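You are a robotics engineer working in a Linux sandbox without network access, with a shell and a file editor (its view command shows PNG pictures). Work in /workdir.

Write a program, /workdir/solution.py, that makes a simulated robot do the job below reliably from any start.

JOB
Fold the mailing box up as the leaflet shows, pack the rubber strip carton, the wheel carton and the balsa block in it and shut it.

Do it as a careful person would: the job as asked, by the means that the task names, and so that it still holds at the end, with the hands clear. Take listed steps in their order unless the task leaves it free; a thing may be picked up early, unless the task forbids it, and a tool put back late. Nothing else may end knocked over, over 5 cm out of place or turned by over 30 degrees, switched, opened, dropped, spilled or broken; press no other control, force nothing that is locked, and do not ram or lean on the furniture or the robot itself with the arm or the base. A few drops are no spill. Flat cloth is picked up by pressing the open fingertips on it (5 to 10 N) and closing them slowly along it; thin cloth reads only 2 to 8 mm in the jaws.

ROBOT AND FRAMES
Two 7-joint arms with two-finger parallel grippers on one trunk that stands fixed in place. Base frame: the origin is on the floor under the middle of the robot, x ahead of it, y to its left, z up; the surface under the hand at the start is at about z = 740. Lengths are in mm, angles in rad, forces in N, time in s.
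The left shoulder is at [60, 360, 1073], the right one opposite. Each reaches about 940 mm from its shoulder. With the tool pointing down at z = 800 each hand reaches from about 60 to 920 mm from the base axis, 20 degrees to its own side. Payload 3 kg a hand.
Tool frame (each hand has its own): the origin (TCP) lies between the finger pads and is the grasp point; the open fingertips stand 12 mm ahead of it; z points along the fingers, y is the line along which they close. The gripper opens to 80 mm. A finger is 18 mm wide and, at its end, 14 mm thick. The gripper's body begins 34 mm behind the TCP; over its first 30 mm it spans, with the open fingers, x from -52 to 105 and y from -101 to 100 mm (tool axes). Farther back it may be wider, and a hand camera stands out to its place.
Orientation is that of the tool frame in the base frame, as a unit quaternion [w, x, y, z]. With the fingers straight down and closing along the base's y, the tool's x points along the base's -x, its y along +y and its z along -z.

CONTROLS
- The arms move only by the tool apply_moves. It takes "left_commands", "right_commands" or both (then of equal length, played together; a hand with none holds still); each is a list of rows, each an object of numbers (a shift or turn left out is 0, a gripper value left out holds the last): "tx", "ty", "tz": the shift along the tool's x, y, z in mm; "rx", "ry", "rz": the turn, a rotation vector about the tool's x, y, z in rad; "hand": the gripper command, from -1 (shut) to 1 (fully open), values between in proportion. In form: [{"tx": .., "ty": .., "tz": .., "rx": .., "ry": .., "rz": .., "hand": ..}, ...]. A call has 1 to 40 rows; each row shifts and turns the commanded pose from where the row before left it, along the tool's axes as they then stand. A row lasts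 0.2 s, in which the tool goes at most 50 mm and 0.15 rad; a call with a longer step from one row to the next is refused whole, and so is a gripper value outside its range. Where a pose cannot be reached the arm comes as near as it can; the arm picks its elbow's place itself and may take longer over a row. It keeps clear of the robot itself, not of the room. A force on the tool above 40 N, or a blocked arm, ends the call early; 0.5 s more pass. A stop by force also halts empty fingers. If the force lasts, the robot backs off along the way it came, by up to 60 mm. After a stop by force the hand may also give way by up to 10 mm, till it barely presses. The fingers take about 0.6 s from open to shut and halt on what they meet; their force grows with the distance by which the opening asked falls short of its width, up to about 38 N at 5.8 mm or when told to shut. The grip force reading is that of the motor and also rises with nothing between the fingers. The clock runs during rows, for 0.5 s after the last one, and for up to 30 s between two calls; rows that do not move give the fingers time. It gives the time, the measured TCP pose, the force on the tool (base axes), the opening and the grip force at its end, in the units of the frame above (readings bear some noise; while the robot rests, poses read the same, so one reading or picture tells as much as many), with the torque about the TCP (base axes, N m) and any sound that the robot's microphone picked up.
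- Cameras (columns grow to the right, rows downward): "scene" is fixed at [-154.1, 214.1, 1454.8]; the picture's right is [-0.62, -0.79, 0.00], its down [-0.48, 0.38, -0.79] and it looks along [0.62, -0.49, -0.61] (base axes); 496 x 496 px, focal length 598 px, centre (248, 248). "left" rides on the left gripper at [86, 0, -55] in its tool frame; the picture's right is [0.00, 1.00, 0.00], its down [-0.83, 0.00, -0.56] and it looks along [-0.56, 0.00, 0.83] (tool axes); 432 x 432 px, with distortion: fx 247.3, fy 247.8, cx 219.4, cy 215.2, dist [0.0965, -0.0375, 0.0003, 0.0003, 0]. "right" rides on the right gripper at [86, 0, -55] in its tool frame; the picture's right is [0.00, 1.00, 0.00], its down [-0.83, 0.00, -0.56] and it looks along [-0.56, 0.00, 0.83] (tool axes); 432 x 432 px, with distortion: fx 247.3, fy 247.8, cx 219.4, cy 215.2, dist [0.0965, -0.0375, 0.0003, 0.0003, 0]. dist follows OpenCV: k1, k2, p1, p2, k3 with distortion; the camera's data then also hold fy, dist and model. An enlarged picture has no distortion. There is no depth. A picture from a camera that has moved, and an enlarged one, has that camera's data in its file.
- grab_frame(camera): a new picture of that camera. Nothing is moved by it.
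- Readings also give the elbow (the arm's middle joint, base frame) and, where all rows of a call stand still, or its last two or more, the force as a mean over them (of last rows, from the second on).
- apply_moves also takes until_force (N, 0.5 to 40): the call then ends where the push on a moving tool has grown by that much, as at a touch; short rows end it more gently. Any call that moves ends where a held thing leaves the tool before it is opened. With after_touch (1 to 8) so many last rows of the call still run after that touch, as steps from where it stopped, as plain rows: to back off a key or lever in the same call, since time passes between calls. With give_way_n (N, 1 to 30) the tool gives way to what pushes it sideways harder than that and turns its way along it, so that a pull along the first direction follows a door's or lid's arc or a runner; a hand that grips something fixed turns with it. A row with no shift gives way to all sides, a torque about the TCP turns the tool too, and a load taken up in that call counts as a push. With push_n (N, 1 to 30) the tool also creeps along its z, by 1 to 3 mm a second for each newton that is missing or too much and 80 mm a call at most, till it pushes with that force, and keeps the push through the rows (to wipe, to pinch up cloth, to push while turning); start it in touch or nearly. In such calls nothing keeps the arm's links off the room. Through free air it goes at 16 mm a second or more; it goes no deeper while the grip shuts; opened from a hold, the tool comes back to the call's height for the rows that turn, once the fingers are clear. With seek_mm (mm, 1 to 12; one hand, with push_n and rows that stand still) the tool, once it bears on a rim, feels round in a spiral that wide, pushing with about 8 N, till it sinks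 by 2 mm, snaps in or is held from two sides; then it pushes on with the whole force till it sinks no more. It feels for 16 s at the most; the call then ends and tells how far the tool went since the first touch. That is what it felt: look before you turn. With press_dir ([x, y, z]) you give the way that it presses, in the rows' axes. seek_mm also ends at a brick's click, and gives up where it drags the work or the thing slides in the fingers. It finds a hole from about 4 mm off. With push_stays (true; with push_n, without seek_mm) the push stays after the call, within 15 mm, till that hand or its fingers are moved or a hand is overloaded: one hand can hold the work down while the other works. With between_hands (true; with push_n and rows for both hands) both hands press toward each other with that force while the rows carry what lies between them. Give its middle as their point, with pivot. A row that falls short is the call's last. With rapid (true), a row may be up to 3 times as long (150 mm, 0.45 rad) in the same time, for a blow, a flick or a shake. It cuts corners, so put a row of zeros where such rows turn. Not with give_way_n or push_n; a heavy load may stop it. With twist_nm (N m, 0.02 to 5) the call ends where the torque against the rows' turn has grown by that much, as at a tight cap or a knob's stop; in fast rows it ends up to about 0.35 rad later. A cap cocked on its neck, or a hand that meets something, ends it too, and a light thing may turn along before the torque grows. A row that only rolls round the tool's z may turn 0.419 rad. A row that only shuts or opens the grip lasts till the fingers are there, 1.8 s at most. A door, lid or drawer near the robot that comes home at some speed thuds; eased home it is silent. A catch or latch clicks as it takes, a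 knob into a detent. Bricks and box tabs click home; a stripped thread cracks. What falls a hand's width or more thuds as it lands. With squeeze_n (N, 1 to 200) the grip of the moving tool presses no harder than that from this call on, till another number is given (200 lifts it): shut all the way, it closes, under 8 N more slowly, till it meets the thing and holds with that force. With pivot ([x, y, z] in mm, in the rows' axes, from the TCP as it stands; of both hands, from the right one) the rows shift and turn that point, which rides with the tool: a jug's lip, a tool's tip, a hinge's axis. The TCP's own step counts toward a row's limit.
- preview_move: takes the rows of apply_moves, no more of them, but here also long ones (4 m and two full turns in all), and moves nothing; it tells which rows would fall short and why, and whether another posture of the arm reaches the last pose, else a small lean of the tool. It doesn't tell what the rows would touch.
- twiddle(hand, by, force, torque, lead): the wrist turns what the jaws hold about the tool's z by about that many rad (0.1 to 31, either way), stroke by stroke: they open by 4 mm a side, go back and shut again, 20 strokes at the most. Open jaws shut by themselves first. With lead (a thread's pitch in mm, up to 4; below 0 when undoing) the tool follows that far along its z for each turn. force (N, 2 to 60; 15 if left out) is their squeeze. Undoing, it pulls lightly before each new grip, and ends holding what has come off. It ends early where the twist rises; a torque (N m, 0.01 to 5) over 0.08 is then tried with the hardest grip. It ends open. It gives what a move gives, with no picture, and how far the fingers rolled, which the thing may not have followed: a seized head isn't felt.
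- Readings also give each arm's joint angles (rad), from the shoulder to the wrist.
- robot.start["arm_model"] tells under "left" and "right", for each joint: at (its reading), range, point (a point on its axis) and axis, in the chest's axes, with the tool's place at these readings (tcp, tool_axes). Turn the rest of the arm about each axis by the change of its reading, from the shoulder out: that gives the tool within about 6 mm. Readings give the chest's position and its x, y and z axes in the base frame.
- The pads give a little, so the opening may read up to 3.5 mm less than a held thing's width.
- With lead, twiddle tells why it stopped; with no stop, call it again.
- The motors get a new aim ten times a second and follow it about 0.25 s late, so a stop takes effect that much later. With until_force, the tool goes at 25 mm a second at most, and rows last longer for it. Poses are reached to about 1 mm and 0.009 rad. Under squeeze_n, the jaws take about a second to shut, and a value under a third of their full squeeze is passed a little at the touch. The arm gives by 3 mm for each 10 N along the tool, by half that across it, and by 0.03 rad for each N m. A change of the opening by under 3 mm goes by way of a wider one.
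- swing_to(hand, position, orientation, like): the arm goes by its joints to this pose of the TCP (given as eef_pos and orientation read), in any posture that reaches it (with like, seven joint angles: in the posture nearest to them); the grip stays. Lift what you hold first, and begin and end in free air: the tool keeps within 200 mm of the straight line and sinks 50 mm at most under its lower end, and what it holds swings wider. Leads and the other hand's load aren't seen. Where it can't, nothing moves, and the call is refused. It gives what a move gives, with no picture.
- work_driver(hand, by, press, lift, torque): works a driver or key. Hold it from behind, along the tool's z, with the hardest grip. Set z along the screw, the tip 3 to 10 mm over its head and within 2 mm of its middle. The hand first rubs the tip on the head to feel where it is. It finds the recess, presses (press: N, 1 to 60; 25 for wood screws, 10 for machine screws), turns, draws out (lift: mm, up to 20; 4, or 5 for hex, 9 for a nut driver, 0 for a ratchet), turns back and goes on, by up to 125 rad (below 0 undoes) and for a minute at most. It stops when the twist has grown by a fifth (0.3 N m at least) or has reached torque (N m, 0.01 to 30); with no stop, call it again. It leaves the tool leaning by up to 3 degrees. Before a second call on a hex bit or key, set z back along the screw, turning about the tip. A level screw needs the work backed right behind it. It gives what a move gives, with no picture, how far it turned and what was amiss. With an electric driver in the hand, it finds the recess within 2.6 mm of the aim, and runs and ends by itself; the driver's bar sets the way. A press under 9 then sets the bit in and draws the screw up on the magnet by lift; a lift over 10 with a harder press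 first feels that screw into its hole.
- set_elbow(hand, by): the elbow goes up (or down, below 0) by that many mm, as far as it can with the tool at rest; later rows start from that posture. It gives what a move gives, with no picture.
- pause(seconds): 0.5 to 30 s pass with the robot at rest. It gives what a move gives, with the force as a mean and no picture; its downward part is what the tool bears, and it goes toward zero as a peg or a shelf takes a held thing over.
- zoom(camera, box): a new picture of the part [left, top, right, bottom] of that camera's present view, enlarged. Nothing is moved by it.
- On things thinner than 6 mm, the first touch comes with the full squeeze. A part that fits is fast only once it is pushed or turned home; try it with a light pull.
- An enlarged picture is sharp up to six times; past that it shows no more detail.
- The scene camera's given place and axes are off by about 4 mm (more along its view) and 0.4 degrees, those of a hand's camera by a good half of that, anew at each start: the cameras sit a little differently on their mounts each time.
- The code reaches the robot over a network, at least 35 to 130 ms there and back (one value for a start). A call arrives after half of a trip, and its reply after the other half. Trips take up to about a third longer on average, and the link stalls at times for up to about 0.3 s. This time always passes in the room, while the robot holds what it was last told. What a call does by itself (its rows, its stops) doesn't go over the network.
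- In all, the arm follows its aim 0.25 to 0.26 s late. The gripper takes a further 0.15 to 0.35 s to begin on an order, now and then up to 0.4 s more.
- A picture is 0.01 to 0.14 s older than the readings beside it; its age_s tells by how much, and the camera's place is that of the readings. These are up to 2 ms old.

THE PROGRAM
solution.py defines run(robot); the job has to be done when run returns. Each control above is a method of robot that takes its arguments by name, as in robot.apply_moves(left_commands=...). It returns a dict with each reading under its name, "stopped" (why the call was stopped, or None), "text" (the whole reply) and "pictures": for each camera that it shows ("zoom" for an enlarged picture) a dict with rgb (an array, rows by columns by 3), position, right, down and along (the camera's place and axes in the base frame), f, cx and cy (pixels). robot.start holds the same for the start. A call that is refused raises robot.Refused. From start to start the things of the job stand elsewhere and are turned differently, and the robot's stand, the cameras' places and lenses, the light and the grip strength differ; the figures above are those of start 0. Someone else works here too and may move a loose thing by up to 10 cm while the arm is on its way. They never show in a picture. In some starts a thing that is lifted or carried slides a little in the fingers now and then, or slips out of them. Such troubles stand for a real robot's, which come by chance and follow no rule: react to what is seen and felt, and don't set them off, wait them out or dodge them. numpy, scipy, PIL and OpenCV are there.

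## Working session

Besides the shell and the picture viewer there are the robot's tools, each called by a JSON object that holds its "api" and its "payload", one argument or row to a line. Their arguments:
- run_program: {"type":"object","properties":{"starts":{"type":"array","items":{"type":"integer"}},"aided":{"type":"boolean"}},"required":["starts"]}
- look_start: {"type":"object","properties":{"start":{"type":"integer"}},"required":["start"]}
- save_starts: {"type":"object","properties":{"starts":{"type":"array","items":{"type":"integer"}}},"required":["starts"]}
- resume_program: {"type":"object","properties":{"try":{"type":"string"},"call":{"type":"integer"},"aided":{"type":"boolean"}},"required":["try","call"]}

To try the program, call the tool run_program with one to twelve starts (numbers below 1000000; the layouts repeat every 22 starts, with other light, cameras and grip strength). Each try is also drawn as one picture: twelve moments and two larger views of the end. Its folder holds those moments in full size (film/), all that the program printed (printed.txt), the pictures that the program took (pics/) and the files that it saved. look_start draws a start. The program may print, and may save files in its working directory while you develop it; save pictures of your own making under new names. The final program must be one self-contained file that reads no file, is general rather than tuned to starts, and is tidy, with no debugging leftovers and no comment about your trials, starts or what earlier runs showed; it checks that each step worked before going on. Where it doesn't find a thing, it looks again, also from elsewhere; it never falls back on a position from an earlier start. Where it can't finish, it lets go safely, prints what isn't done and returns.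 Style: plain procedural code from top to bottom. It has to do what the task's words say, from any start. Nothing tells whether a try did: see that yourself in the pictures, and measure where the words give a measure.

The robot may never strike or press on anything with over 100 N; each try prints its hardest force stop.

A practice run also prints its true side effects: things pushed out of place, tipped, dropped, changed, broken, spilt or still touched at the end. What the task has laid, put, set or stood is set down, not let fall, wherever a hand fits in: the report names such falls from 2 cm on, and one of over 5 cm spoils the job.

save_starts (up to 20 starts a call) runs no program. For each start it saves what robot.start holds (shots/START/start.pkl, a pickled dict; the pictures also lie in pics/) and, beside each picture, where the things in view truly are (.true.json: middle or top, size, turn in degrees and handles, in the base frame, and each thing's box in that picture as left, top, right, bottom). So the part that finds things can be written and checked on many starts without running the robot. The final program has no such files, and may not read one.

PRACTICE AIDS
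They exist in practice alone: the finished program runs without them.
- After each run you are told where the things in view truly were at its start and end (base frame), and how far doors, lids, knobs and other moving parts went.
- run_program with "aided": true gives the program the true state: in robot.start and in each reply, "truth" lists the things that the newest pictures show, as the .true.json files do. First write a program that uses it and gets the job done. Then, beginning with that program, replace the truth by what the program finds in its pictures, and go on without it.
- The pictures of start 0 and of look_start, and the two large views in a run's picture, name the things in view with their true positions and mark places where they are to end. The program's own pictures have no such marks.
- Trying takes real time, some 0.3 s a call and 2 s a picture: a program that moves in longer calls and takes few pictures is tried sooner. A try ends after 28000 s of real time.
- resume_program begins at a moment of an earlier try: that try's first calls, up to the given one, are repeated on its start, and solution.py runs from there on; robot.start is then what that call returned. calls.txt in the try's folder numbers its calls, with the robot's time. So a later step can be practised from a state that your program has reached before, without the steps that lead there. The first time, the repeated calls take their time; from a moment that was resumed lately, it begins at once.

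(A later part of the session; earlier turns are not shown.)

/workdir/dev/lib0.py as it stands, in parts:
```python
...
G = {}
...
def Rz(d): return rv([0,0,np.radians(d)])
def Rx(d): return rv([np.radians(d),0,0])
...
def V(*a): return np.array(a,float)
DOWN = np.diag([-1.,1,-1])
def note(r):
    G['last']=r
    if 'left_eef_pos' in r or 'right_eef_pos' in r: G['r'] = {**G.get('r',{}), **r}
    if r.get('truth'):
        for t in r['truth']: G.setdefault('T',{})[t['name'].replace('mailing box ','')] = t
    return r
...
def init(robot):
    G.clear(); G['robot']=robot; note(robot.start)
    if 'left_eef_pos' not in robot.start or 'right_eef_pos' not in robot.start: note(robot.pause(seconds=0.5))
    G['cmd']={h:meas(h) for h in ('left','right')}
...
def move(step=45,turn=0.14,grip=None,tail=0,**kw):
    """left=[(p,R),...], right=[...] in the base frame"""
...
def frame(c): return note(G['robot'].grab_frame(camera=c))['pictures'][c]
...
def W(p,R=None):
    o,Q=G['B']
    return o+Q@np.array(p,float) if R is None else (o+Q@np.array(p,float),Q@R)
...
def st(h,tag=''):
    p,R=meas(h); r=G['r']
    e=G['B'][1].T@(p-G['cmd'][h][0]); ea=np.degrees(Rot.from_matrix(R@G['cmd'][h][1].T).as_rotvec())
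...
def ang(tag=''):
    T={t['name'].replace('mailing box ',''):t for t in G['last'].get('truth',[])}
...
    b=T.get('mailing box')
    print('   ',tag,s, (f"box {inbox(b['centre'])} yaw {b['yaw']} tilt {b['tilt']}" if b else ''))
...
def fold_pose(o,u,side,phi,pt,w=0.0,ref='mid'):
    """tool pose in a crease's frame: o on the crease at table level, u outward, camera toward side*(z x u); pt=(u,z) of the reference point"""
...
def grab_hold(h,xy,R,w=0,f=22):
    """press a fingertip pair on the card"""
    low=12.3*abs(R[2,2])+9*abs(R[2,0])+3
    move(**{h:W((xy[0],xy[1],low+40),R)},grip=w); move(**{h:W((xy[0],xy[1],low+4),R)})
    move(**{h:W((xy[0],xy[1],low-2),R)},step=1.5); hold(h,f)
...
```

```bash
cd /workdir; ls; ls dev runs; cat dev/lib0.py; cat dev/e5.py; cat dev/mk
```

```text
dev
pics
runs
shots
solution.py
start0
dev:
e1.py
e2.py
e3.py
e4.py
e5.py
lib0.py
mk
mont.py

runs:
003_start16
004_start9
005_start9
006_start9
007_start9
008_start9
009_start9
010_start9
011_start9
012_start9
013_start9
014_start9
import numpy as np, json, cv2
from scipy.spatial.transform import Rotation as Rot
from PIL import Image
np.set_printoptions(precision=1, suppress=True, linewidth=160)
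G = {}
def rv(v): return Rot.from_rotvec(v).as_matrix()
def Rz(d): return rv([0,0,np.radians(d)])
def Rx(d): return rv([np.radians(d),0,0])
def Ry(d): return rv([0,np.radians(d),0])
def V(*a): return np.array(a,float)
DOWN = np.diag([-1.,1,-1])
def note(r):
    G['last']=r
    if 'left_eef_pos' in r or 'right_eef_pos' in r: G['r'] = {**G.get('r',{}), **r}
    if r.get('truth'):
        for t in r['truth']: G.setdefault('T',{})[t['name'].replace('mailing box ','')] = t
    return r
def meas(h):
    r=G['r']; q=r[h+'_orientation']
    return np.array(r[h+'_eef_pos'],float), Rot.from_quat([q[1],q[2],q[3],q[0]]).as_matrix()
def force(h): return np.array(G['r'][h+'_ft_force'],float)
def init(robot):
    G.clear(); G['robot']=robot; note(robot.start)
    if 'left_eef_pos' not in robot.start or 'right_eef_pos' not in robot.start: note(robot.pause(seconds=0.5))
    G['cmd']={h:meas(h) for h in ('left','right')}
def rows_between(a,b,n):
    out=[]; w=Rot.from_matrix(a[1].T@b[1]).as_rotvec()/n; R=a[1]; d=(b[0]-a[0])/n
    for i in range(n):
        t=R.T@d; out.append(dict(tx=float(t[0]),ty=float(t[1]),tz=float(t[2]),rx=float(w[0]),ry=float(w[1]),rz=float(w[2]))); R=R@rv(w)
    return out
def nsteps(a,b,step,turn):
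    return max(1,int(np.ceil(max(np.linalg.norm(b[0]-a[0])/step, np.linalg.norm(Rot.from_matrix(a[1].T@b[1]).as_rotvec())/turn))))
def move(step=45,turn=0.14,grip=None,tail=0,**kw):
    """left=[(p,R),...], right=[...] in the base frame"""
    paths={h:kw.pop(h) for h in ('left','right') if h in kw}
    paths={h:([p] if isinstance(p,tuple) else p) for h,p in paths.items()}
    cur={h:G['cmd'][h] for h in paths}; rows={h:[] for h in paths}
    for i in range(max(len(p) for p in paths.values())):
        tg={h:p[min(i,len(p)-1)] for h,p in paths.items()}
        n=max(nsteps(cur[h],tg[h],step,turn) for h in paths)
        for h in paths: rows[h]+=rows_between(cur[h],tg[h],n); cur[h]=tg[h]
    for h in paths:
        rows[h]+=[dict(tx=0.0) for _ in range(tail)]
        if grip is not None:
            g=grip.get(h) if isinstance(grip,dict) else grip
            if g is not None: rows[h][0]['hand']=float(g/40-1)
    N=len(next(iter(rows.values())))
    for i in range(0,N,40):
        r=note(G['robot'].apply_moves(**{h+'_commands':rows[h][i:i+40] for h in rows},**kw))
        if r['stopped']:
            if not kw.get('until_force'): print('  stopped:',r['stopped'])
            for h in paths: G['cmd'][h]=meas(h)
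            return r
    for h in paths: G['cmd'][h]=cur[h]
    return r
def grip(h,w,**kw):
    return note(G['robot'].apply_moves(**{h+'_commands':[dict(hand=float(w/40-1))]},**kw))
def frame(c): return note(G['robot'].grab_frame(camera=c))['pictures'][c]
def zoom(c,b): return note(G['robot'].zoom(camera=c,box=[int(x) for x in b]))['pictures']['zoom']
def true_box():
    b=G['T']['mailing box']; a=b['yaw']
    G['B']=(V(b['centre'][0],b['centre'][1],740),Rz(a)); return G['B']
def W(p,R=None):
    o,Q=G['B']
    return o+Q@np.array(p,float) if R is None else (o+Q@np.array(p,float),Q@R)
def inbox(p):
    o,Q=G['B']; return Q.T@(np.array(p,float)-o)
def project(pic,P):
    d=np.asarray(P,float)-pic['position']; z=d@pic['along']; x=d@pic['right']/z; y=d@pic['down']/z
    if pic.get('dist') is not None:
        k1,k2,p1,p2,k3=pic['dist']; r2=x*x+y*y; s=1+k1*r2+k2*r2**2+k3*r2**3
        x,y=x*s+2*p1*x*y+p2*(r2+2*x*x), y*s+p1*(r2+2*y*y)+2*p2*x*y
    return np.stack([pic['cx']+pic['f']*x,pic['cy']+pic.get('fy',pic['f'])*y],-1)
def st(h,tag=''):
    p,R=meas(h); r=G['r']
    e=G['B'][1].T@(p-G['cmd'][h][0]); ea=np.degrees(Rot.from_matrix(R@G['cmd'][h][1].T).as_rotvec())
    print(f"{tag} {h[0]} p={inbox(p)} F={G['B'][1].T@force(h)} w={r[h+'_grip_width']}", r.get("sound",""))
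SHORT={'left side':'LS','right side':'RS','left front ear':'LFE','right front ear':'RFE','left back ear':'LBE','right back ear':'RBE','front wall':'FW','wall top':'WT','inner wall':'IW','back wall':'BW','lid':'LID','left lid wing':'LW','right lid wing':'RW','lid flap':'FL'}
def ang(tag=''):
    T={t['name'].replace('mailing box ',''):t for t in G['last'].get('truth',[])}
    s=' '.join(f"{SHORT[k]}={T[k]['now']:.0f}" for k in SHORT if k in T and abs(T[k]["now"])>0.6)
    b=T.get('mailing box')
    print('   ',tag,s, (f"box {inbox(b['centre'])} yaw {b['yaw']} tilt {b['tilt']}" if b else ''))
def touch_down(h,f=3,depth=15,**kw):
    p,R=G['cmd'][h]; return move(**{h:(p-V(0,0,depth),R)},step=2,until_force=f,**kw)
def hold(h,f=15):
    R=G['cmd'][h][1]
    r=note(G['robot'].apply_moves(**{h+'_commands':[dict(tx=0)]*5},push_n=f,push_stays=True,press_dir=[float(x) for x in R.T@V(0,0,-1)]))
    G['cmd'][h]=(meas(h)[0]-V(0,0,f/3.3),R); return r
def fold_pose(o,u,side,phi,pt,w=0.0,ref='mid'):
    """tool pose in a crease's frame: o on the crease at table level, u outward, camera toward side*(z x u); pt=(u,z) of the reference point"""
    z=V(0,0,1); f=np.radians(phi)
    a=np.sin(f)*u-np.cos(f)*z; b=np.cos(f)*u+np.sin(f)*z
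    x=side*np.cross(z,u); R=np.column_stack([x,np.cross(a,x),a])
    p=o+pt[0]*u+pt[1]*z-12.3*a
    if ref=='inner': p=p+b*w/2
    if ref=='outer': p=p-b*w/2
    return W(p,R)
def look(h,cam,target,up=(0,0,1),flip=False):
    """pose that puts the hand camera at cam looking at target (box frame)"""
    al=np.array(target,float)-cam; al/=np.linalg.norm(al)
    dn=np.array(up,float); dn=dn-al*(dn@al); dn/=np.linalg.norm(dn)
    rt=np.cross(dn,al)
    C=np.column_stack([[0,1,0],[-.827,0,-.562],[-.562,0,.827]])
    R=Rot.from_matrix(np.column_stack([rt,dn,al])@C.T).as_matrix()
    return W(np.array(cam)-R@V(86,0,-55),R)
def watch(c,P,half=60):
    pic=G.get('pic_'+c)
    if c!='scene':
        p,R=meas(c); pic=dict(position=p+R@V(86,0,-55),right=R@V(0,1,0),down=R@V(-.827,0,-.562),along=R@V(-.562,0,.827),f=247.3,cx=219.4,cy=215.2); n=432
    else: pic=G['robot'].start['pictures']['scene']; n=496
    u,v=np.clip(project(pic,W(P)),half,n-half); return zoom(c,[u-half,v-half,u+half,v+half])
def tilt_of(h,u):
    a=meas(h)[1][:,2]; return np.degrees(np.arcsin(a@(G['B'][1]@u)))
def rebox():
    T={t['name']:t for t in G['last'].get('truth',[])}
    if 'mailing box' not in T: print('NO BOX'); return
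    b=T['mailing box']; c=V(*b['centre'][:2]); a=np.radians(b['yaw'])
    if 'mailing box lid' in T and abs(T['mailing box lid']['now'])<5 and abs(T.get('mailing box back wall',{'now':0})['now'])<5:
        v=V(*T['mailing box lid']['centre'][:2])-c; a=np.arctan2(v[1],v[0])-np.pi/2
    G['B']=(V(c[0],c[1],740),Rz(np.degrees(a)))
def grab_hold(h,xy,R,w=0,f=22):
    """press a fingertip pair on the card"""
    low=12.3*abs(R[2,2])+9*abs(R[2,0])+3
    move(**{h:W((xy[0],xy[1],low+40),R)},grip=w); move(**{h:W((xy[0],xy[1],low+4),R)})
    move(**{h:W((xy[0],xy[1],low-2),R)},step=1.5); hold(h,f)
def lift_edge(h,o,u,side,L,w=0,pen=6.5,top=65,show=False):
    P=lambda *a,**k: fold_pose(o,u,side,*a,**k)
    off=13.3 if w==0 else -w/2
    move(**{h:P(0,(L+off+5,50))},grip=w); move(**{h:P(0,(L+off+5,4))})
    move(**{h:[P(0,(L+off+5,-0.7)),P(0,(L+off-pen+2,-0.7))]},step=1.6)
    if show: st(h,'edge')
    def at(a):
        t=np.radians(a); return P(0,(L*np.cos(t)+off-np.interp(a,[0,15,40,60],[pen,pen,3,1]),L*np.sin(t)-np.interp(a,[0,20,45,65],[0.7,0.7,7,18])))
    for A in ([(0,3,6,10),(15,20,25),(35,45),(55,top)] if show else [(0,3,6,10,15,20,25,35,45,55,top)]):
        move(**{h:[at(a) for a in A]},step=4)
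        if show: st(h,A[-1]); ang()
    move(**{h:P(0,(L+off+3,26))},step=20); move(**{h:P(0,(L+off+3,70))}); ang('lifted')
def run(robot):
    init(robot); G['B']=(V(555,170,740),Rz(-5.6))
    RL=Rx(-25)@Rz(-90)@DOWN; h='right'
    move(left=W((0,60,120),RL),right=W((-100,-55,130),Rz(90)@DOWN),grip=0)
    frame('scene')
    grab_hold('left',(0,25),RL)
    o=V(-96.5,-55,0); u=V(-1,0,0)
    lift_edge(h,o,u,1,45,w=70,show=True)
    move(left=W((0,60,70),RL)); move(left=W((0,300,200),RL)); frame('scene'); rebox()
    o=V(-96.5,0,0)
    P=lambda *a,**k: fold_pose(o,u,1,*a,**k)
    move(right=P(0,(5,70)),grip=80); move(right=[P(0,(5,15)),P(0,(0,15))],step=20); grip(h,0); st(h,'pinch'); ang()
    grip(h,50); ang('rest'); grip(h,0); note(robot.pause(seconds=10)); grip(h,50); ang('rest after 10 s')
    move(right=P(0,(0,25))); grip(h,0)
    arc=lambda a,b:[P(f,(-23.5*np.sin(np.radians(f)),1.5+23.5*np.cos(np.radians(f)))) for f in np.linspace(a,b,4)]
    for top in (12,24,33):
        move(right=arc(0,top),turn=0.1); st(h,top); ang()
        grip(h,60); ang('rest')
        move(right=arc(top,0))
        if top<33: grip(h,0)
    move(right=P(0,(0,100))); note(robot.pause(seconds=10)); ang('later')
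#!/bin/sh
cat "$@" > /workdir/solution.py
```

View /workdir/start0/pics/000_scene.png

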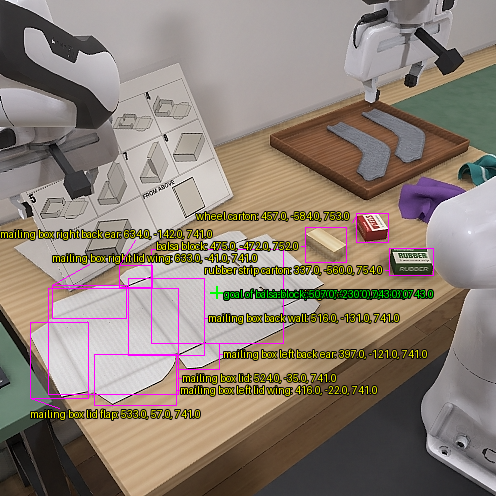

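```bash
cd /workdir/dev; sed -i 's/lift_edge(h,o,u,1,45,w=70,show=True)/lift_edge(h,o,u,1,45,w=0,show=True)/' e5.py; ./mk lib0.py e5.py
```

```text
(no output)
```

{"api": "run_program", "payload": {
  "starts": [9],
  "aided": true
}}

```text
start 9: the program ran to its end; ended at 74 s after 40 calls; force stops 0; side effects: none; picture: runs/015_start9/film.png
truly, at the start (base frame, mm): mailing box middle [555.0, 170.0, 741.0], turned -6.0 degrees; rubber strip carton middle [435.0, -98.0, 754.0], turned -69.0 degrees; mailing box inside top [555.0, 172.0, 743.0], turned -6.0 degrees; wheel carton middle [573.0, -171.0, 753.0], turned 136.0 degrees; balsa block middle [555.0, -82.0, 752.0], turned 163.0 degrees; mailing box back wall middle [565.0, 271.0, 741.0], turned to -0.0 degrees (shut 90.0, open 0.0); mailing box lid middle [574.0, 367.0, 741.0], turned to 0.0 degrees (shut 90.0, open 0.0); mailing box right back ear middle [683.0, 259.0, 741.0], turned to 0.0 degrees (shut 90.0, open 0.0); mailing box right lid wing middle [683.0, 359.0, 741.0], turned to 0.0 degrees (shut 90.0, open 0.0); mailing box left back ear middle [446.0, 283.0, 741.0], turned to 0.0 degrees (shut 90.0, open 0.0); mailing box left lid wing middle [466.0, 381.0, 741.0], turned to 0.0 degrees (shut 90.0, open 0.0); polishing cloth middle [443.0, -361.0, 754.0], its own corners [[332.0, -288.0, 755.0], [358.0, -375.0, 741.0], [558.0, -382.0, 741.0], [502.0, -273.0, 741.0]], 38% lying open; mailing box lid flap middle [583.0, 459.0, 741.0], turned to 0.0 degrees (shut 90.0, open 0.0); mailing box right side middle [673.0, 158.0, 741.0], turned to 0.0 degrees (shut 90.0, open 0.0); mailing box left side middle [436.0, 182.0, 741.0], turned to 0.0 degrees (shut 90.0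, open 0.0); box leaflet middle [827.0, 112.0, 873.0], turned -97.0 degrees
truly, at the end (base frame, mm): mailing box middle [569.0, 172.0, 741.0], turned -4.0 degrees; mailing box inside top [569.0, 174.0, 743.0], turned -4.0 degrees; mailing box left side middle [450.0, 180.0, 744.0], turned to 7.5 degrees (shut 90.0, open 0.0); mailing box left back ear middle [457.0, 281.0, 744.0], turned to 0.1 degrees (shut 90.0, open 0.0); mailing box left front ear middle [442.0, 76.0, 744.0], turned to -0.0 degrees (shut 90.0, open 0.0); mailing box front wall middle [561.0, 70.0, 742.0], turned to 0.1 degrees (shut 90.0, open 0.0); mailing box back wall middle [576.0, 273.0, 741.0], turned to 0.0 degrees (shut 90.0, open 0.0); mailing box lid flap middle [589.0, 461.0, 741.0], turned to 0.0 degrees (shut 90.0, open 0.0); mailing box wall top middle [559.0, 45.0, 742.0], turned to -0.0 degrees (shut 90.0, open 0.0); propeller unit middle [611.0, 600.0, 771.0], turned -90.0 degrees; mailing box inner wall middle [557.0, 19.0, 742.0], turned to -0.0 degrees (shut 90.0, open 0.0); mailing box lid middle [583.0, 370.0, 742.0], turned to -0.0 degrees (shut 90.0, open 0.0); mailing box left lid wing middle [474.0, 380.0, 742.0], turned to 0.0 degrees (shut 90.0, open 0.0); thumb nut middle [675.0, 572.0, 751.0], turned 90.0 degrees; mailing box right lid wing middle [692.0, 365.0, 742.0], turned to 0.0 degrees (shut 90.0, open 0.0); tail fin middle [742.0, 564.0, 770.0], turned -90.0 degrees
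truly, parts that move: mailing box back wall turns from 90 (shut) to 0 (open) degrees: -0 at the start, -0 to 0.1 on the way, 0 at the end; mailing box lid turns from 90 (shut) to 0 (open) degrees: 0 at the start, -0.1 to 0 on the way, -0 at the end; mailing box right back ear turns from 90 (shut) to 0 (open) degrees: 0 at the start, 0 to 0.1 on the way, 0.1 at the end; mailing box right lid wing turns from 90 (shut) to 0 (open) degrees: 0 at the start, 0 to 0 on the way, 0 at the end; mailing box left back ear turns from 90 (shut) to 0 (open) degrees: 0 at the start, 0 to 0.1 on the way, 0.1 at the end; mailing box left lid wing turns from 90 (shut) to 0 (open) degrees: 0 at the start, 0 to 0 on the way, 0 at the end; mailing box lid flap turns from 90 (shut) to 0 (open) degrees: 0 at the start, 0 to 0 on the way, 0 at the end; mailing box right side turns from 90 (shut) to 0 (open) degrees: 0 at the start, 0 to 0.1 on the way, 0.1 at the end
edge r p=[-154.7  -55.5   12.3] F=[-9.6 -4.3  6.5] w=0.1 
10 r p=[-150.8  -56.3   17.4] F=[-5.4 -0.8 -1.6] w=0.1 
     LS=6 box [2.  0.2 1. ] yaw -5.0 tilt 0
25 r p=[-149.3  -56.2   26.4] F=[-5.5 -0.4 -2.6] w=0.1 
     LS=17 box [3.  0.3 1. ] yaw -5.0 tilt 0
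45 r p=[-144.   -56.4   34.8] F=[-10.9  -4.1  -0.8] w=0.1 
     LS=28 box [4.  0.4 1. ] yaw -5.0 tilt 0
65 r p=[-127.3  -55.1   34.8] F=[-0.5 -0.  -0.5] w=0.1 
     LS=8 box [3.9 1.4 1. ] yaw -5.0 tilt 0
    lifted LS=8 box [3.9 1.4 1. ] yaw -5.0 tilt 0
pinch r p=[-94.8  -1.9  25.3] F=[ 0.5 -0.7  0.4] w=0.1 
     LS=8 box [0. 0. 1.] yaw -5.0 tilt 0
    rest LS=8 box [0. 0. 1.] yaw -5.0 tilt 0
    rest after 10 s LS=8 box [0. 0. 1.] yaw -5.0 tilt 0
12 r p=[-86.9  -0.5  35.1] F=[-0.3 -0.4  0.3] w=0.1 
     LS=8 box [0. 0. 1.] yaw -5.0 tilt 0
    rest LS=8 box [0. 0. 1.] yaw -5.0 tilt 0
24 r p=[-81.7  -0.6  33.1] F=[ 1.   0.7 -0.2] w=0.0 
     LS=8 box [0. 0. 1.] yaw -5.0 tilt 0
    rest LS=8 box [0. 0. 1.] yaw -5.0 tilt 0
33 r p=[-76.   -0.3  30.3] F=[ 0.5 -0.7 -0.5] w=0.0 
     LS=8 box [0. 0. 1.] yaw -5.0 tilt 0
    rest LS=8 box [8.8 2.8 1. ] yaw -4.0 tilt 0
    later LS=8 box [10.9  1.9  1. ] yaw -4.0 tilt 0
```

```bash
cd /workdir/dev; cat > e6.py <<'EOF'
def run(robot):
    init(robot); G['B']=(V(555,170,740),Rz(-5.6))
    RL=Rx(-25)@Rz(-90)@DOWN; h='right'
    move(left=W((0,60,120),RL),right=W((-100,-55,130),Rz(90)@DOWN),grip=0)
    frame('scene')
    grab_hold('left',(0,28),RL,f=28)
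    o=V(-96.5,-55,0); u=V(-1,0,0); L=45; off=13.3
    P=lambda uu,z: fold_pose(o,u,1,0,(uu+off,z))
    S=lambda a:np.sin(np.radians(a)); C=lambda a:np.cos(np.radians(a))
    move(right=P(L+5,50)); move(right=P(L+5,4))
    move(right=[P(L+5,-1),P(L-6,-1)],step=1.6); st(h,'edge')
    move(right=[P(L*C(a)-8,L*S(a)-np.interp(a,[0,30],[1,1])) for a in (0,4,8,14,20,26,32)],step=6); st(h,'up'); ang()
    move(right=[P(L+6,L*S(32)),P(L+6,4)],step=10); ang('rest')
    move(right=[P(L+5,-0.5),P(L-5,-0.5)],step=2.5); st(h,'edge'); ang()
    def at(a):
        if a<=90: return P(L*C(a)+1.5*S(a)-np.interp(a,[0,40,60,90],[6,6,3,2]),L*S(a)-np.interp(a,[0,8,40,60,90],[0,6.5,7,10,11]))
        r=34; return P((r*C(a)+1.5*S(a))-2*S(a),1.5+r*S(a)-1.5*C(a)+2*C(a))
    move(right=[at(a) for a in (8,14,20,26,32,40)],step=6); st(h,40); ang()
    move(right=[at(a) for a in (48,55,62)],step=6); st(h,62); ang()
    move(right=P(L+8,26),step=15); ang('rest')
    for top,wait in ((90,0),(90,10),(110,0),(130,0),(150,0),(150,10)):
        a0=G['T']['left side']['now']
        if a0<55: move(right=P(L+8,max(0,L*S(a0)-10)),step=15)
        A=np.linspace(max(a0-8,15),top,9)
        move(right=[at(a) for a in A],step=8); st(h,top); ang()
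        if wait: note(robot.pause(seconds=wait)); st(h,'held'); ang()
        move(right=[at(a) for a in np.linspace(top,max(top-60,60),4)]+[P(L+8,30)],step=15); ang('rest')
    note(robot.pause(seconds=20)); ang('later')
    frame('scene')
EOF
./mk lib0.py e6.py
```

```text
(no output)
```

{"api": "run_program", "payload": {
  "starts": [9],
  "aided": true
}}

```text
start 9: the program ran to its end; ended at 101 s after 35 calls; force stops 0; side effects: spares pack is still touched; spares pack left side is still touched; picture: runs/016_start9/film.png
truly, at the start (base frame, mm): mailing box middle [555.0, 170.0, 741.0], turned -6.0 degrees; rubber strip carton middle [435.0, -98.0, 754.0], turned -69.0 degrees; mailing box inside top [555.0, 172.0, 743.0], turned -6.0 degrees; wheel carton middle [573.0, -171.0, 753.0], turned 136.0 degrees; balsa block middle [555.0, -82.0, 752.0], turned 163.0 degrees; mailing box back wall middle [565.0, 271.0, 741.0], turned to -0.0 degrees (shut 90.0, open 0.0); mailing box lid middle [574.0, 367.0, 741.0], turned to 0.0 degrees (shut 90.0, open 0.0); mailing box right back ear middle [683.0, 259.0, 741.0], turned to 0.0 degrees (shut 90.0, open 0.0); mailing box right lid wing middle [683.0, 359.0, 741.0], turned to 0.0 degrees (shut 90.0, open 0.0); mailing box left back ear middle [446.0, 283.0, 741.0], turned to 0.0 degrees (shut 90.0, open 0.0); mailing box left lid wing middle [466.0, 381.0, 741.0], turned to 0.0 degrees (shut 90.0, open 0.0); polishing cloth middle [443.0, -361.0, 754.0], its own corners [[332.0, -288.0, 755.0], [358.0, -375.0, 741.0], [558.0, -382.0, 741.0], [502.0, -273.0, 741.0]], 38% lying open; mailing box lid flap middle [583.0, 459.0, 741.0], turned to 0.0 degrees (shut 90.0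, open 0.0); mailing box right side middle [673.0, 158.0, 741.0], turned to 0.0 degrees (shut 90.0, open 0.0); mailing box left side middle [436.0, 182.0, 741.0], turned to 0.0 degrees (shut 90.0, open 0.0); box leaflet middle [827.0, 112.0, 873.0], turned -97.0 degrees
truly, at the end (base frame, mm): mailing box middle [562.0, 173.0, 741.0], turned -3.0 degrees; mailing box inside top [562.0, 174.0, 743.0], turned -3.0 degrees; mailing box back wall middle [567.0, 274.0, 742.0], turned to 0.2 degrees (shut 90.0, open 0.0); mailing box left side middle [476.0, 177.0, 762.0], turned to 117.6 degrees (shut 90.0, open 0.0); mailing box left front ear middle [470.0, 73.0, 762.0], turned to -0.7 degrees (shut 90.0, open 0.0); mailing box left back ear middle [481.0, 278.0, 761.0], turned to -0.7 degrees (shut 90.0, open 0.0); mailing box right side middle [681.0, 167.0, 742.0], turned to 0.1 degrees (shut 90.0, open 0.0); mailing box front wall middle [557.0, 71.0, 742.0], turned to 0.0 degrees (shut 90.0, open 0.0); mailing box right back ear middle [686.0, 268.0, 742.0], turned to 0.2 degrees (shut 90.0, open 0.0); mailing box wall top middle [555.0, 45.0, 742.0], turned to -0.0 degrees (shut 90.0, open 0.0); mailing box lid middle [572.0, 371.0, 742.0], turned to -0.2 degrees (shut 90.0, open 0.0); mailing box right front ear middle [675.0, 63.0, 742.0], turned to -0.0 degrees (shut 90.0, open 0.0); mailing box inner wall middle [554.0, 20.0, 742.0], turned to -0.0 degrees (shut 90.0, open 0.0); mailing box left lid wing middle [463.0, 379.0, 742.0], turned to 0.0 degrees (shut 90.0, open 0.0); mailing box right lid wing middle [681.0, 368.0, 742.0], turned to -0.0 degrees (shut 90.0, open 0.0); mailing box lid flap middle [576.0, 463.0, 742.0], turned to 0.0 degrees (shut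 90.0, open 0.0)
truly, parts that move: mailing box back wall turns from 90 (shut) to 0 (open) degrees: -0 at the start, -0 to 0.2 on the way, 0.2 at the end; mailing box lid turns from 90 (shut) to 0 (open) degrees: 0 at the start, -0.2 to 0 on the way, -0.2 at the end; mailing box right back ear turns from 90 (shut) to 0 (open) degrees: 0 at the start, 0 to 0.2 on the way, 0.2 at the end; mailing box right lid wing turns from 90 (shut) to 0 (open) degrees: 0 at the start, 0 to 0 on the way, -0 at the end; mailing box left back ear turns from 90 (shut) to 0 (open) degrees: 0 at the start, -6.1 to 0.1 on the way, -0.7 at the end; mailing box left lid wing turns from 90 (shut) to 0 (open) degrees: 0 at the start, 0 to 0 on the way, 0 at the end; mailing box lid flap turns from 90 (shut) to 0 (open) degrees: 0 at the start, 0 to 0 on the way, 0 at the end; mailing box right side turns from 90 (shut) to 0 (open) degrees: 0 at the start, 0 to 0.1 on the way, 0.1 at the end
edge r p=[-152.4  -54.9   12.4] F=[-11.2  -2.5   5. ] w=0.1 
up r p=[-144.1  -56.3   33. ] F=[-10.5  -1.7   0.1] w=0.1 
     LS=27 box [4.  0.4 1. ] yaw -5.0 tilt 0
    rest LS=7 box [4.  0.4 1. ] yaw -5.0 tilt 0
edge r p=[-149.7  -55.6   12.4] F=[-2.1  0.2  0.8] w=0.1 
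     LS=7 box [4.  0.4 1. ] yaw -5.0 tilt 0
40 r p=[-141.1  -55.5   32.2] F=[-6.8  0.8 -1.9] w=0.1 
     LS=34 box [4.  0.4 1. ] yaw -5.0 tilt 0
62 r p=[-132.1  -55.7   42.1] F=[-6.9 -0.7  3.8] w=0.1 
     LS=51 box [4.  0.4 1. ] yaw -5.0 tilt 0
    rest LS=22 box [4.  0.4 1. ] yaw -5.0 tilt 0
90 r p=[-109.7  -54.3   48.3] F=[-3.4 -0.5  4.3] w=0.1 
     LS=84 box [4.  0.4 1. ] yaw -5.0 tilt 0
    rest LS=41 box [4.  0.4 1. ] yaw -5.0 tilt 0
90 r p=[-109.8  -54.2   48.5] F=[-3.8 -0.9  3.3] w=0.1 
     LS=84 box [4.  0.4 1. ] yaw -5.0 tilt 0
held r p=[-109.7  -54.2   48.2] F=[-3.7 -0.2  2.9] w=0.1 
     LS=84 box [4.  0.4 1. ] yaw -5.0 tilt 0
    rest LS=48 box [4.  0.4 1. ] yaw -5.0 tilt 0
110 r p=[-102.6  -55.    48.7] F=[-13.8  -6.6  11.1] w=0.1 
     LS=93 box [4.9 1.5 1. ] yaw -4.0 tilt 0
    rest LS=50 box [4.9 1.5 1. ] yaw -4.0 tilt 0
130 r p=[-89.5 -53.5  46. ] F=[-3.8  3.2  7. ] w=0.1 
     LS=110 box [6.7 3.7 1. ] yaw -3.0 tilt 0
    rest LS=117 box [6.7 3.7 1. ] yaw -3.0 tilt 0
150 r p=[-79.9 -55.3  34.3] F=[-3.2 -2.2  8.1] w=0.1 
     LS=136 LFE=-2 LBE=-2 box [6.7 3.7 1. ] yaw -3.0 tilt 0
    rest LS=117 LFE=-1 LBE=-1 box [6.7 3.7 1. ] yaw -3.0 tilt 0
150 r p=[-79.7 -55.   34.1] F=[-3.5 -4.7  9.1] w=0.1 
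     LS=137 LFE=-3 LBE=-3 box [6.7 3.7 1. ] yaw -3.0 tilt 0
held r p=[-79.7 -54.9  33.8] F=[-2.  -1.9  8.3] w=0.1 
     LS=137 LFE=-6 LBE=-6 box [6.7 3.7 1. ] yaw -3.0 tilt 0
    rest LS=118 LFE=-1 LBE=-1 box [6.7 3.7 1. ] yaw -3.0 tilt 0
    later LS=118 LFE=-1 LBE=-1 box [6.7 3.7 1. ] yaw -3.0 tilt 0
```

```bash
cd /workdir/dev; cat ../runs/016_start9/calls.txt | head -24; cat > e7.py <<'EOF'
import time
def run(robot):
    init(robot); G['B']=(V(555,170,740),Rz(-5.6)); G['B']=(W((4,0.4,0)),Rz(-5.3))
    RL=Rx(-25)@Rz(-90)@DOWN; h='right'
    move(left=W((0,40,60),RL)); move(left=W((0,150,80),RL))
    frame('scene')
    grab_hold('left',(0,150),RL,f=25)
    o=V(-96.5,-20,0); u=V(-1,0,0); L=45; off=13.3
    P=lambda uu,z: fold_pose(o,u,1,0,(uu+off,z))
    S=lambda a:np.sin(np.radians(a)); C=lambda a:np.cos(np.radians(a))
    def at(a):
        if a<=90: return P(L*C(a)+1.5*S(a)-np.interp(a,[0,40,60,90],[6,6,3,2]),L*S(a)-np.interp(a,[0,8,40,60,90],[0,6.5,7,10,11]))
        r=34; return P((r*C(a)+1.5*S(a))-2*S(a),1.5+r*S(a)-1.5*C(a)+2*C(a))
    now=lambda:G['T']['left side']['now']
    for top in (100,120,140,160,176):
        a0=now()
        if a0<35: move(right=P(L+8,max(0,L*S(a0)-10)),step=15)
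        A=np.linspace(max(a0-8,15),top,10)
        move(right=[at(a) for a in A],step=12); st(h,top); print(now())
        move(right=[at(a) for a in np.linspace(top,max(top*0.6-25,45),6)],step=15); print('rest',now()); ang()
    note(robot.pause(seconds=10)); print('later',now())
    Q=lambda uu,z: fold_pose(o,u,1,0,(uu-off,z))
    move(right=P(L,70)); move(right=Q(-25,70)); move(right=Q(-25,34))
    def back(a):
        r=34; return Q(r*C(a)-1.5*S(a),1.5+r*S(a)+1.5*C(a))
    for low in (70,45,20,2):
        move(right=[back(a) for a in np.linspace(min(now()+8,90),low,6)],step=12); st(h,low); print(now())
        move(right=[back(a) for a in np.linspace(low,90,6)]+[Q(-25,34)],step=15); print('rest',now())
    move(right=Q(-25,70)); move(right=P(L+8,70)); move(right=P(L+8,max(0,L*S(now())-10)),step=15)
    move(right=[at(a) for a in np.linspace(max(now()-8,15),95,10)],step=12); st(h,95); print(now())
    move(right=[at(a) for a in np.linspace(95,45,4)]+[P(L+8,30)],step=15); print('rest',now())
    frame('scene')
EOF
./mk lib0.py e7.py
```

```text
1 3.3 s apply_moves
2 3.3 s grab_frame
3 5.7 s apply_moves
4 6.5 s apply_moves
5 7.8 s apply_moves
6 9.4 s apply_moves
7 11.3 s apply_moves
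8 12.3 s apply_moves
9 15.0 s apply_moves
10 17.0 s apply_moves
11 18.6 s apply_moves
12 20.5 s apply_moves
13 22.5 s apply_moves
14 23.6 s apply_moves
15 24.8 s apply_moves
16 25.8 s apply_moves
17 28.3 s apply_moves
18 30.3 s apply_moves
19 31.0 s apply_moves
20 33.8 s apply_moves
21 44.4 s pause
22 46.3 s apply_moves
23 47.1 s apply_moves
24 49.8 s apply_moves
```

{"api": "resume_program", "payload": {
  "try": "016_start9",
  "call": 15,
  "aided": true
}}

```text
start 9: the program ran to its end; ended at 99 s after 36 calls; force stops 1, the hardest at 40 N; side effects: spares pack lid is still touched; picture: runs/017_start9/film.png
truly, at the start (base frame, mm): mailing box middle [555.0, 170.0, 741.0], turned -6.0 degrees; rubber strip carton middle [435.0, -98.0, 754.0], turned -69.0 degrees; mailing box inside top [555.0, 172.0, 743.0], turned -6.0 degrees; wheel carton middle [573.0, -171.0, 753.0], turned 136.0 degrees; balsa block middle [555.0, -82.0, 752.0], turned 163.0 degrees; mailing box back wall middle [565.0, 271.0, 741.0], turned to -0.0 degrees (shut 90.0, open 0.0); mailing box lid middle [574.0, 367.0, 741.0], turned to 0.0 degrees (shut 90.0, open 0.0); mailing box right back ear middle [683.0, 259.0, 741.0], turned to 0.0 degrees (shut 90.0, open 0.0); mailing box right lid wing middle [683.0, 359.0, 741.0], turned to 0.0 degrees (shut 90.0, open 0.0); mailing box left back ear middle [446.0, 283.0, 741.0], turned to 0.0 degrees (shut 90.0, open 0.0); mailing box left lid wing middle [466.0, 381.0, 741.0], turned to 0.0 degrees (shut 90.0, open 0.0); polishing cloth middle [443.0, -361.0, 754.0], its own corners [[332.0, -288.0, 755.0], [358.0, -375.0, 741.0], [558.0, -382.0, 741.0], [502.0, -273.0, 741.0]], 38% lying open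; mailing box lid flap middle [583.0, 459.0, 741.0], turned to 0.0 degrees (shut 90.0, open 0.0); mailing box right side middle [673.0, 158.0, 741.0], turned to 0.0 degrees (shut 90.0, open 0.0); mailing box left side middle [436.0, 182.0, 741.0], turned to 0.0 degrees (shut 90.0, open 0.0); box leaflet middle [827.0, 112.0, 873.0], turned -97.0 degrees
truly, at the end (base frame, mm): mailing box middle [566.0, 174.0, 742.0], turned -4.0 degrees; mailing box inside top [566.0, 176.0, 743.0], turned -4.0 degrees; wheel carton middle [573.0, -171.0, 753.0], turned 136.0 degrees; balsa block middle [555.0, -82.0, 752.0], turned 163.0 degrees; mailing box back wall middle [573.0, 275.0, 741.0], turned to -0.1 degrees (shut 90.0, open 0.0); mailing box lid middle [580.0, 372.0, 741.0], turned to 0.1 degrees (shut 90.0, open 0.0); mailing box left side middle [453.0, 182.0, 757.0], turned to 43.6 degrees (shut 90.0, open 0.0); mailing box left front ear middle [446.0, 78.0, 757.0], turned to -0.1 degrees (shut 90.0, open 0.0); mailing box left back ear middle [461.0, 283.0, 757.0], turned to -0.1 degrees (shut 90.0, open 0.0); mailing box left lid wing middle [471.0, 382.0, 742.0], turned to 0.6 degrees (shut 90.0, open 0.0); mailing box right lid wing middle [689.0, 367.0, 742.0], turned to 0.6 degrees (shut 90.0, open 0.0); mailing box right back ear middle [692.0, 266.0, 742.0], turned to 1.3 degrees (shut 90.0, open 0.0); mailing box lid flap middle [586.0, 463.0, 741.0], turned to 0.0 degrees (shut 90.0, open 0.0); mailing box right side middle [685.0, 165.0, 742.0], turned to 0.1 degrees (shut 90.0, open 0.0); mailing box front wall middle [559.0, 72.0, 742.0], turned to 0.0 degrees (shut 90.0, open 0.0); mailing box wall top middle [557.0, 47.0, 742.0], turned to -0.0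 degrees (shut 90.0, open 0.0)
truly, parts that move: mailing box back wall turns from 90 (shut) to 0 (open) degrees: -0 at the start, -0.2 to 0.3 on the way, -0.1 at the end; mailing box lid turns from 90 (shut) to 0 (open) degrees: 0 at the start, -0.1 to 0.2 on the way, 0.1 at the end; mailing box right back ear turns from 90 (shut) to 0 (open) degrees: 0 at the start, 0 to 1.4 on the way, 1.3 at the end; mailing box right lid wing turns from 90 (shut) to 0 (open) degrees: 0 at the start, 0 to 0.6 on the way, 0.6 at the end; mailing box left back ear turns from 90 (shut) to 0 (open) degrees: 0 at the start, -6.8 to 0.1 on the way, -0.1 at the end; mailing box left lid wing turns from 90 (shut) to 0 (open) degrees: 0 at the start, 0 to 0.6 on the way, 0.6 at the end; mailing box lid flap turns from 90 (shut) to 0 (open) degrees: 0 at the start, 0 to 0 on the way, 0 at the end; mailing box right side turns from 90 (shut) to 0 (open) degrees: 0 at the start, 0 to 0.1 on the way, 0.1 at the end
  stopped: stopped in row 1 (left hand): the force on the tool passed its limit at 40 N (the readings are from after the stop); the commanded pose is now the measured one
100 r p=[-104.4  -19.7   46.6] F=[-3.9 -3.2  1.8] w=0.1 
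89.7
rest 43.8
     LS=44 RBE=1 box [6.6 4.6 1. ] yaw -4.0 tilt 0
120 r p=[-94.3 -18.5  45.5] F=[-2.9  0.7  4.5] w=0.1 
107.0
rest 52.9
     LS=53 RBE=1 box [6.6 4.6 2. ] yaw -4.0 tilt 0
140 r p=[-82.8 -18.7  38.7] F=[-0.4  0.6  5.9] w=0.1 
130.4
rest 65.6
     LS=66 RBE=1 box [6.6 4.6 2. ] yaw -4.0 tilt 0
160 r p=[-79.5 -18.1  33.6] F=[-5.1 -3.4 18.1] w=0.1 
139.3
rest 72.3
     LS=72 RBE=1 box [6.6 4.6 2. ] yaw -4.0 tilt 0
176 r p=[-77.9 -18.7  31. ] F=[ -9.7 -10.9  28.8] w=0.1 
141.6
rest 77.4
     LS=77 RBE=1 box [6.6 4.6 2. ] yaw -4.0 tilt 0
later 77.2
70 r p=[-93.7 -20.3  46. ] F=[ 0.9 -0.5  0.4] w=0.1 
58.9
rest 60.5
45 r p=[-105.9  -19.5   37.8] F=[-0.3  0.7  1.4] w=0.1 
37.1
rest 59.6
20 r p=[-115.3  -19.5   26.7] F=[0.9 0.2 1.1] w=0.1 
16.5
rest 43.0
2 r p=[-117.4  -19.6   17. ] F=[0.7 1.  0.8] w=0.1 
2.2
rest 27.1
95 r p=[-106.5  -18.9   47.6] F=[-1.5 -0.3  2.8] w=0.1 
86.8
rest 43.7
```

```bash
cd /workdir/dev; cat ../runs/017_start9/calls.txt | sed -n 14,26p; cat > e7.py <<'EOF'
import time
def run(robot):
    init(robot); G['B']=(V(555,170,740),Rz(-5.6)); G['B']=(W((4,0.4,0)),Rz(-5.3)); G['B']=(W((6.6,4.6,0)),Rz(-4))
    h='right'
    frame('scene')
    o=V(-96.5,-20,0); u=V(-1,0,0); L=45; off=13.3
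    P=lambda uu,z: fold_pose(o,u,1,0,(uu+off,z))
    S=lambda a:np.sin(np.radians(a)); C=lambda a:np.cos(np.radians(a))
    def at(a):
        if a<=90: return P(L*C(a)+1.5*S(a)-np.interp(a,[0,40,60,90],[6,6,3,2]),L*S(a)-np.interp(a,[0,8,40,60,90],[0,6.5,7,10,11]))
        r=34; return P((r*C(a)+1.5*S(a))-2*S(a),1.5+r*S(a)-1.5*C(a)+2*C(a))
    now=lambda:G['T']['left side']['now']
    for top,wait in ((135,0),(135,4),(135,8),(135,16),(135,30),(135,30)):
        a0=now()
        if a0<35: move(right=P(L+8,max(0,L*S(a0)-10)),step=15)
        A=np.linspace(max(a0-8,15),top,6)
        move(right=[at(a) for a in A],step=20); st(h,top); print(now())
        if wait: note(robot.pause(seconds=wait)); print('held',wait,now(),G['last'].get('right_mean force'))
        move(right=[at(a) for a in np.linspace(top,55,4)],step=25); print('rest',now(),G['r']['t'])
    note(robot.pause(seconds=30)); print('later',now())
    frame('scene')
EOF
./mk lib0.py e7.py
```

```text
14 23.6 s apply_moves
15 24.8 s apply_moves
16 25.6 s apply_moves
17 27.5 s apply_moves
18 27.5 s grab_frame
19 29.1 s apply_moves
20 30.1 s apply_moves
21 31.4 s apply_moves
22 33.0 s apply_moves
23 34.1 s apply_moves
24 36.9 s apply_moves
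25 38.7 s apply_moves
26 41.2 s apply_moves
```

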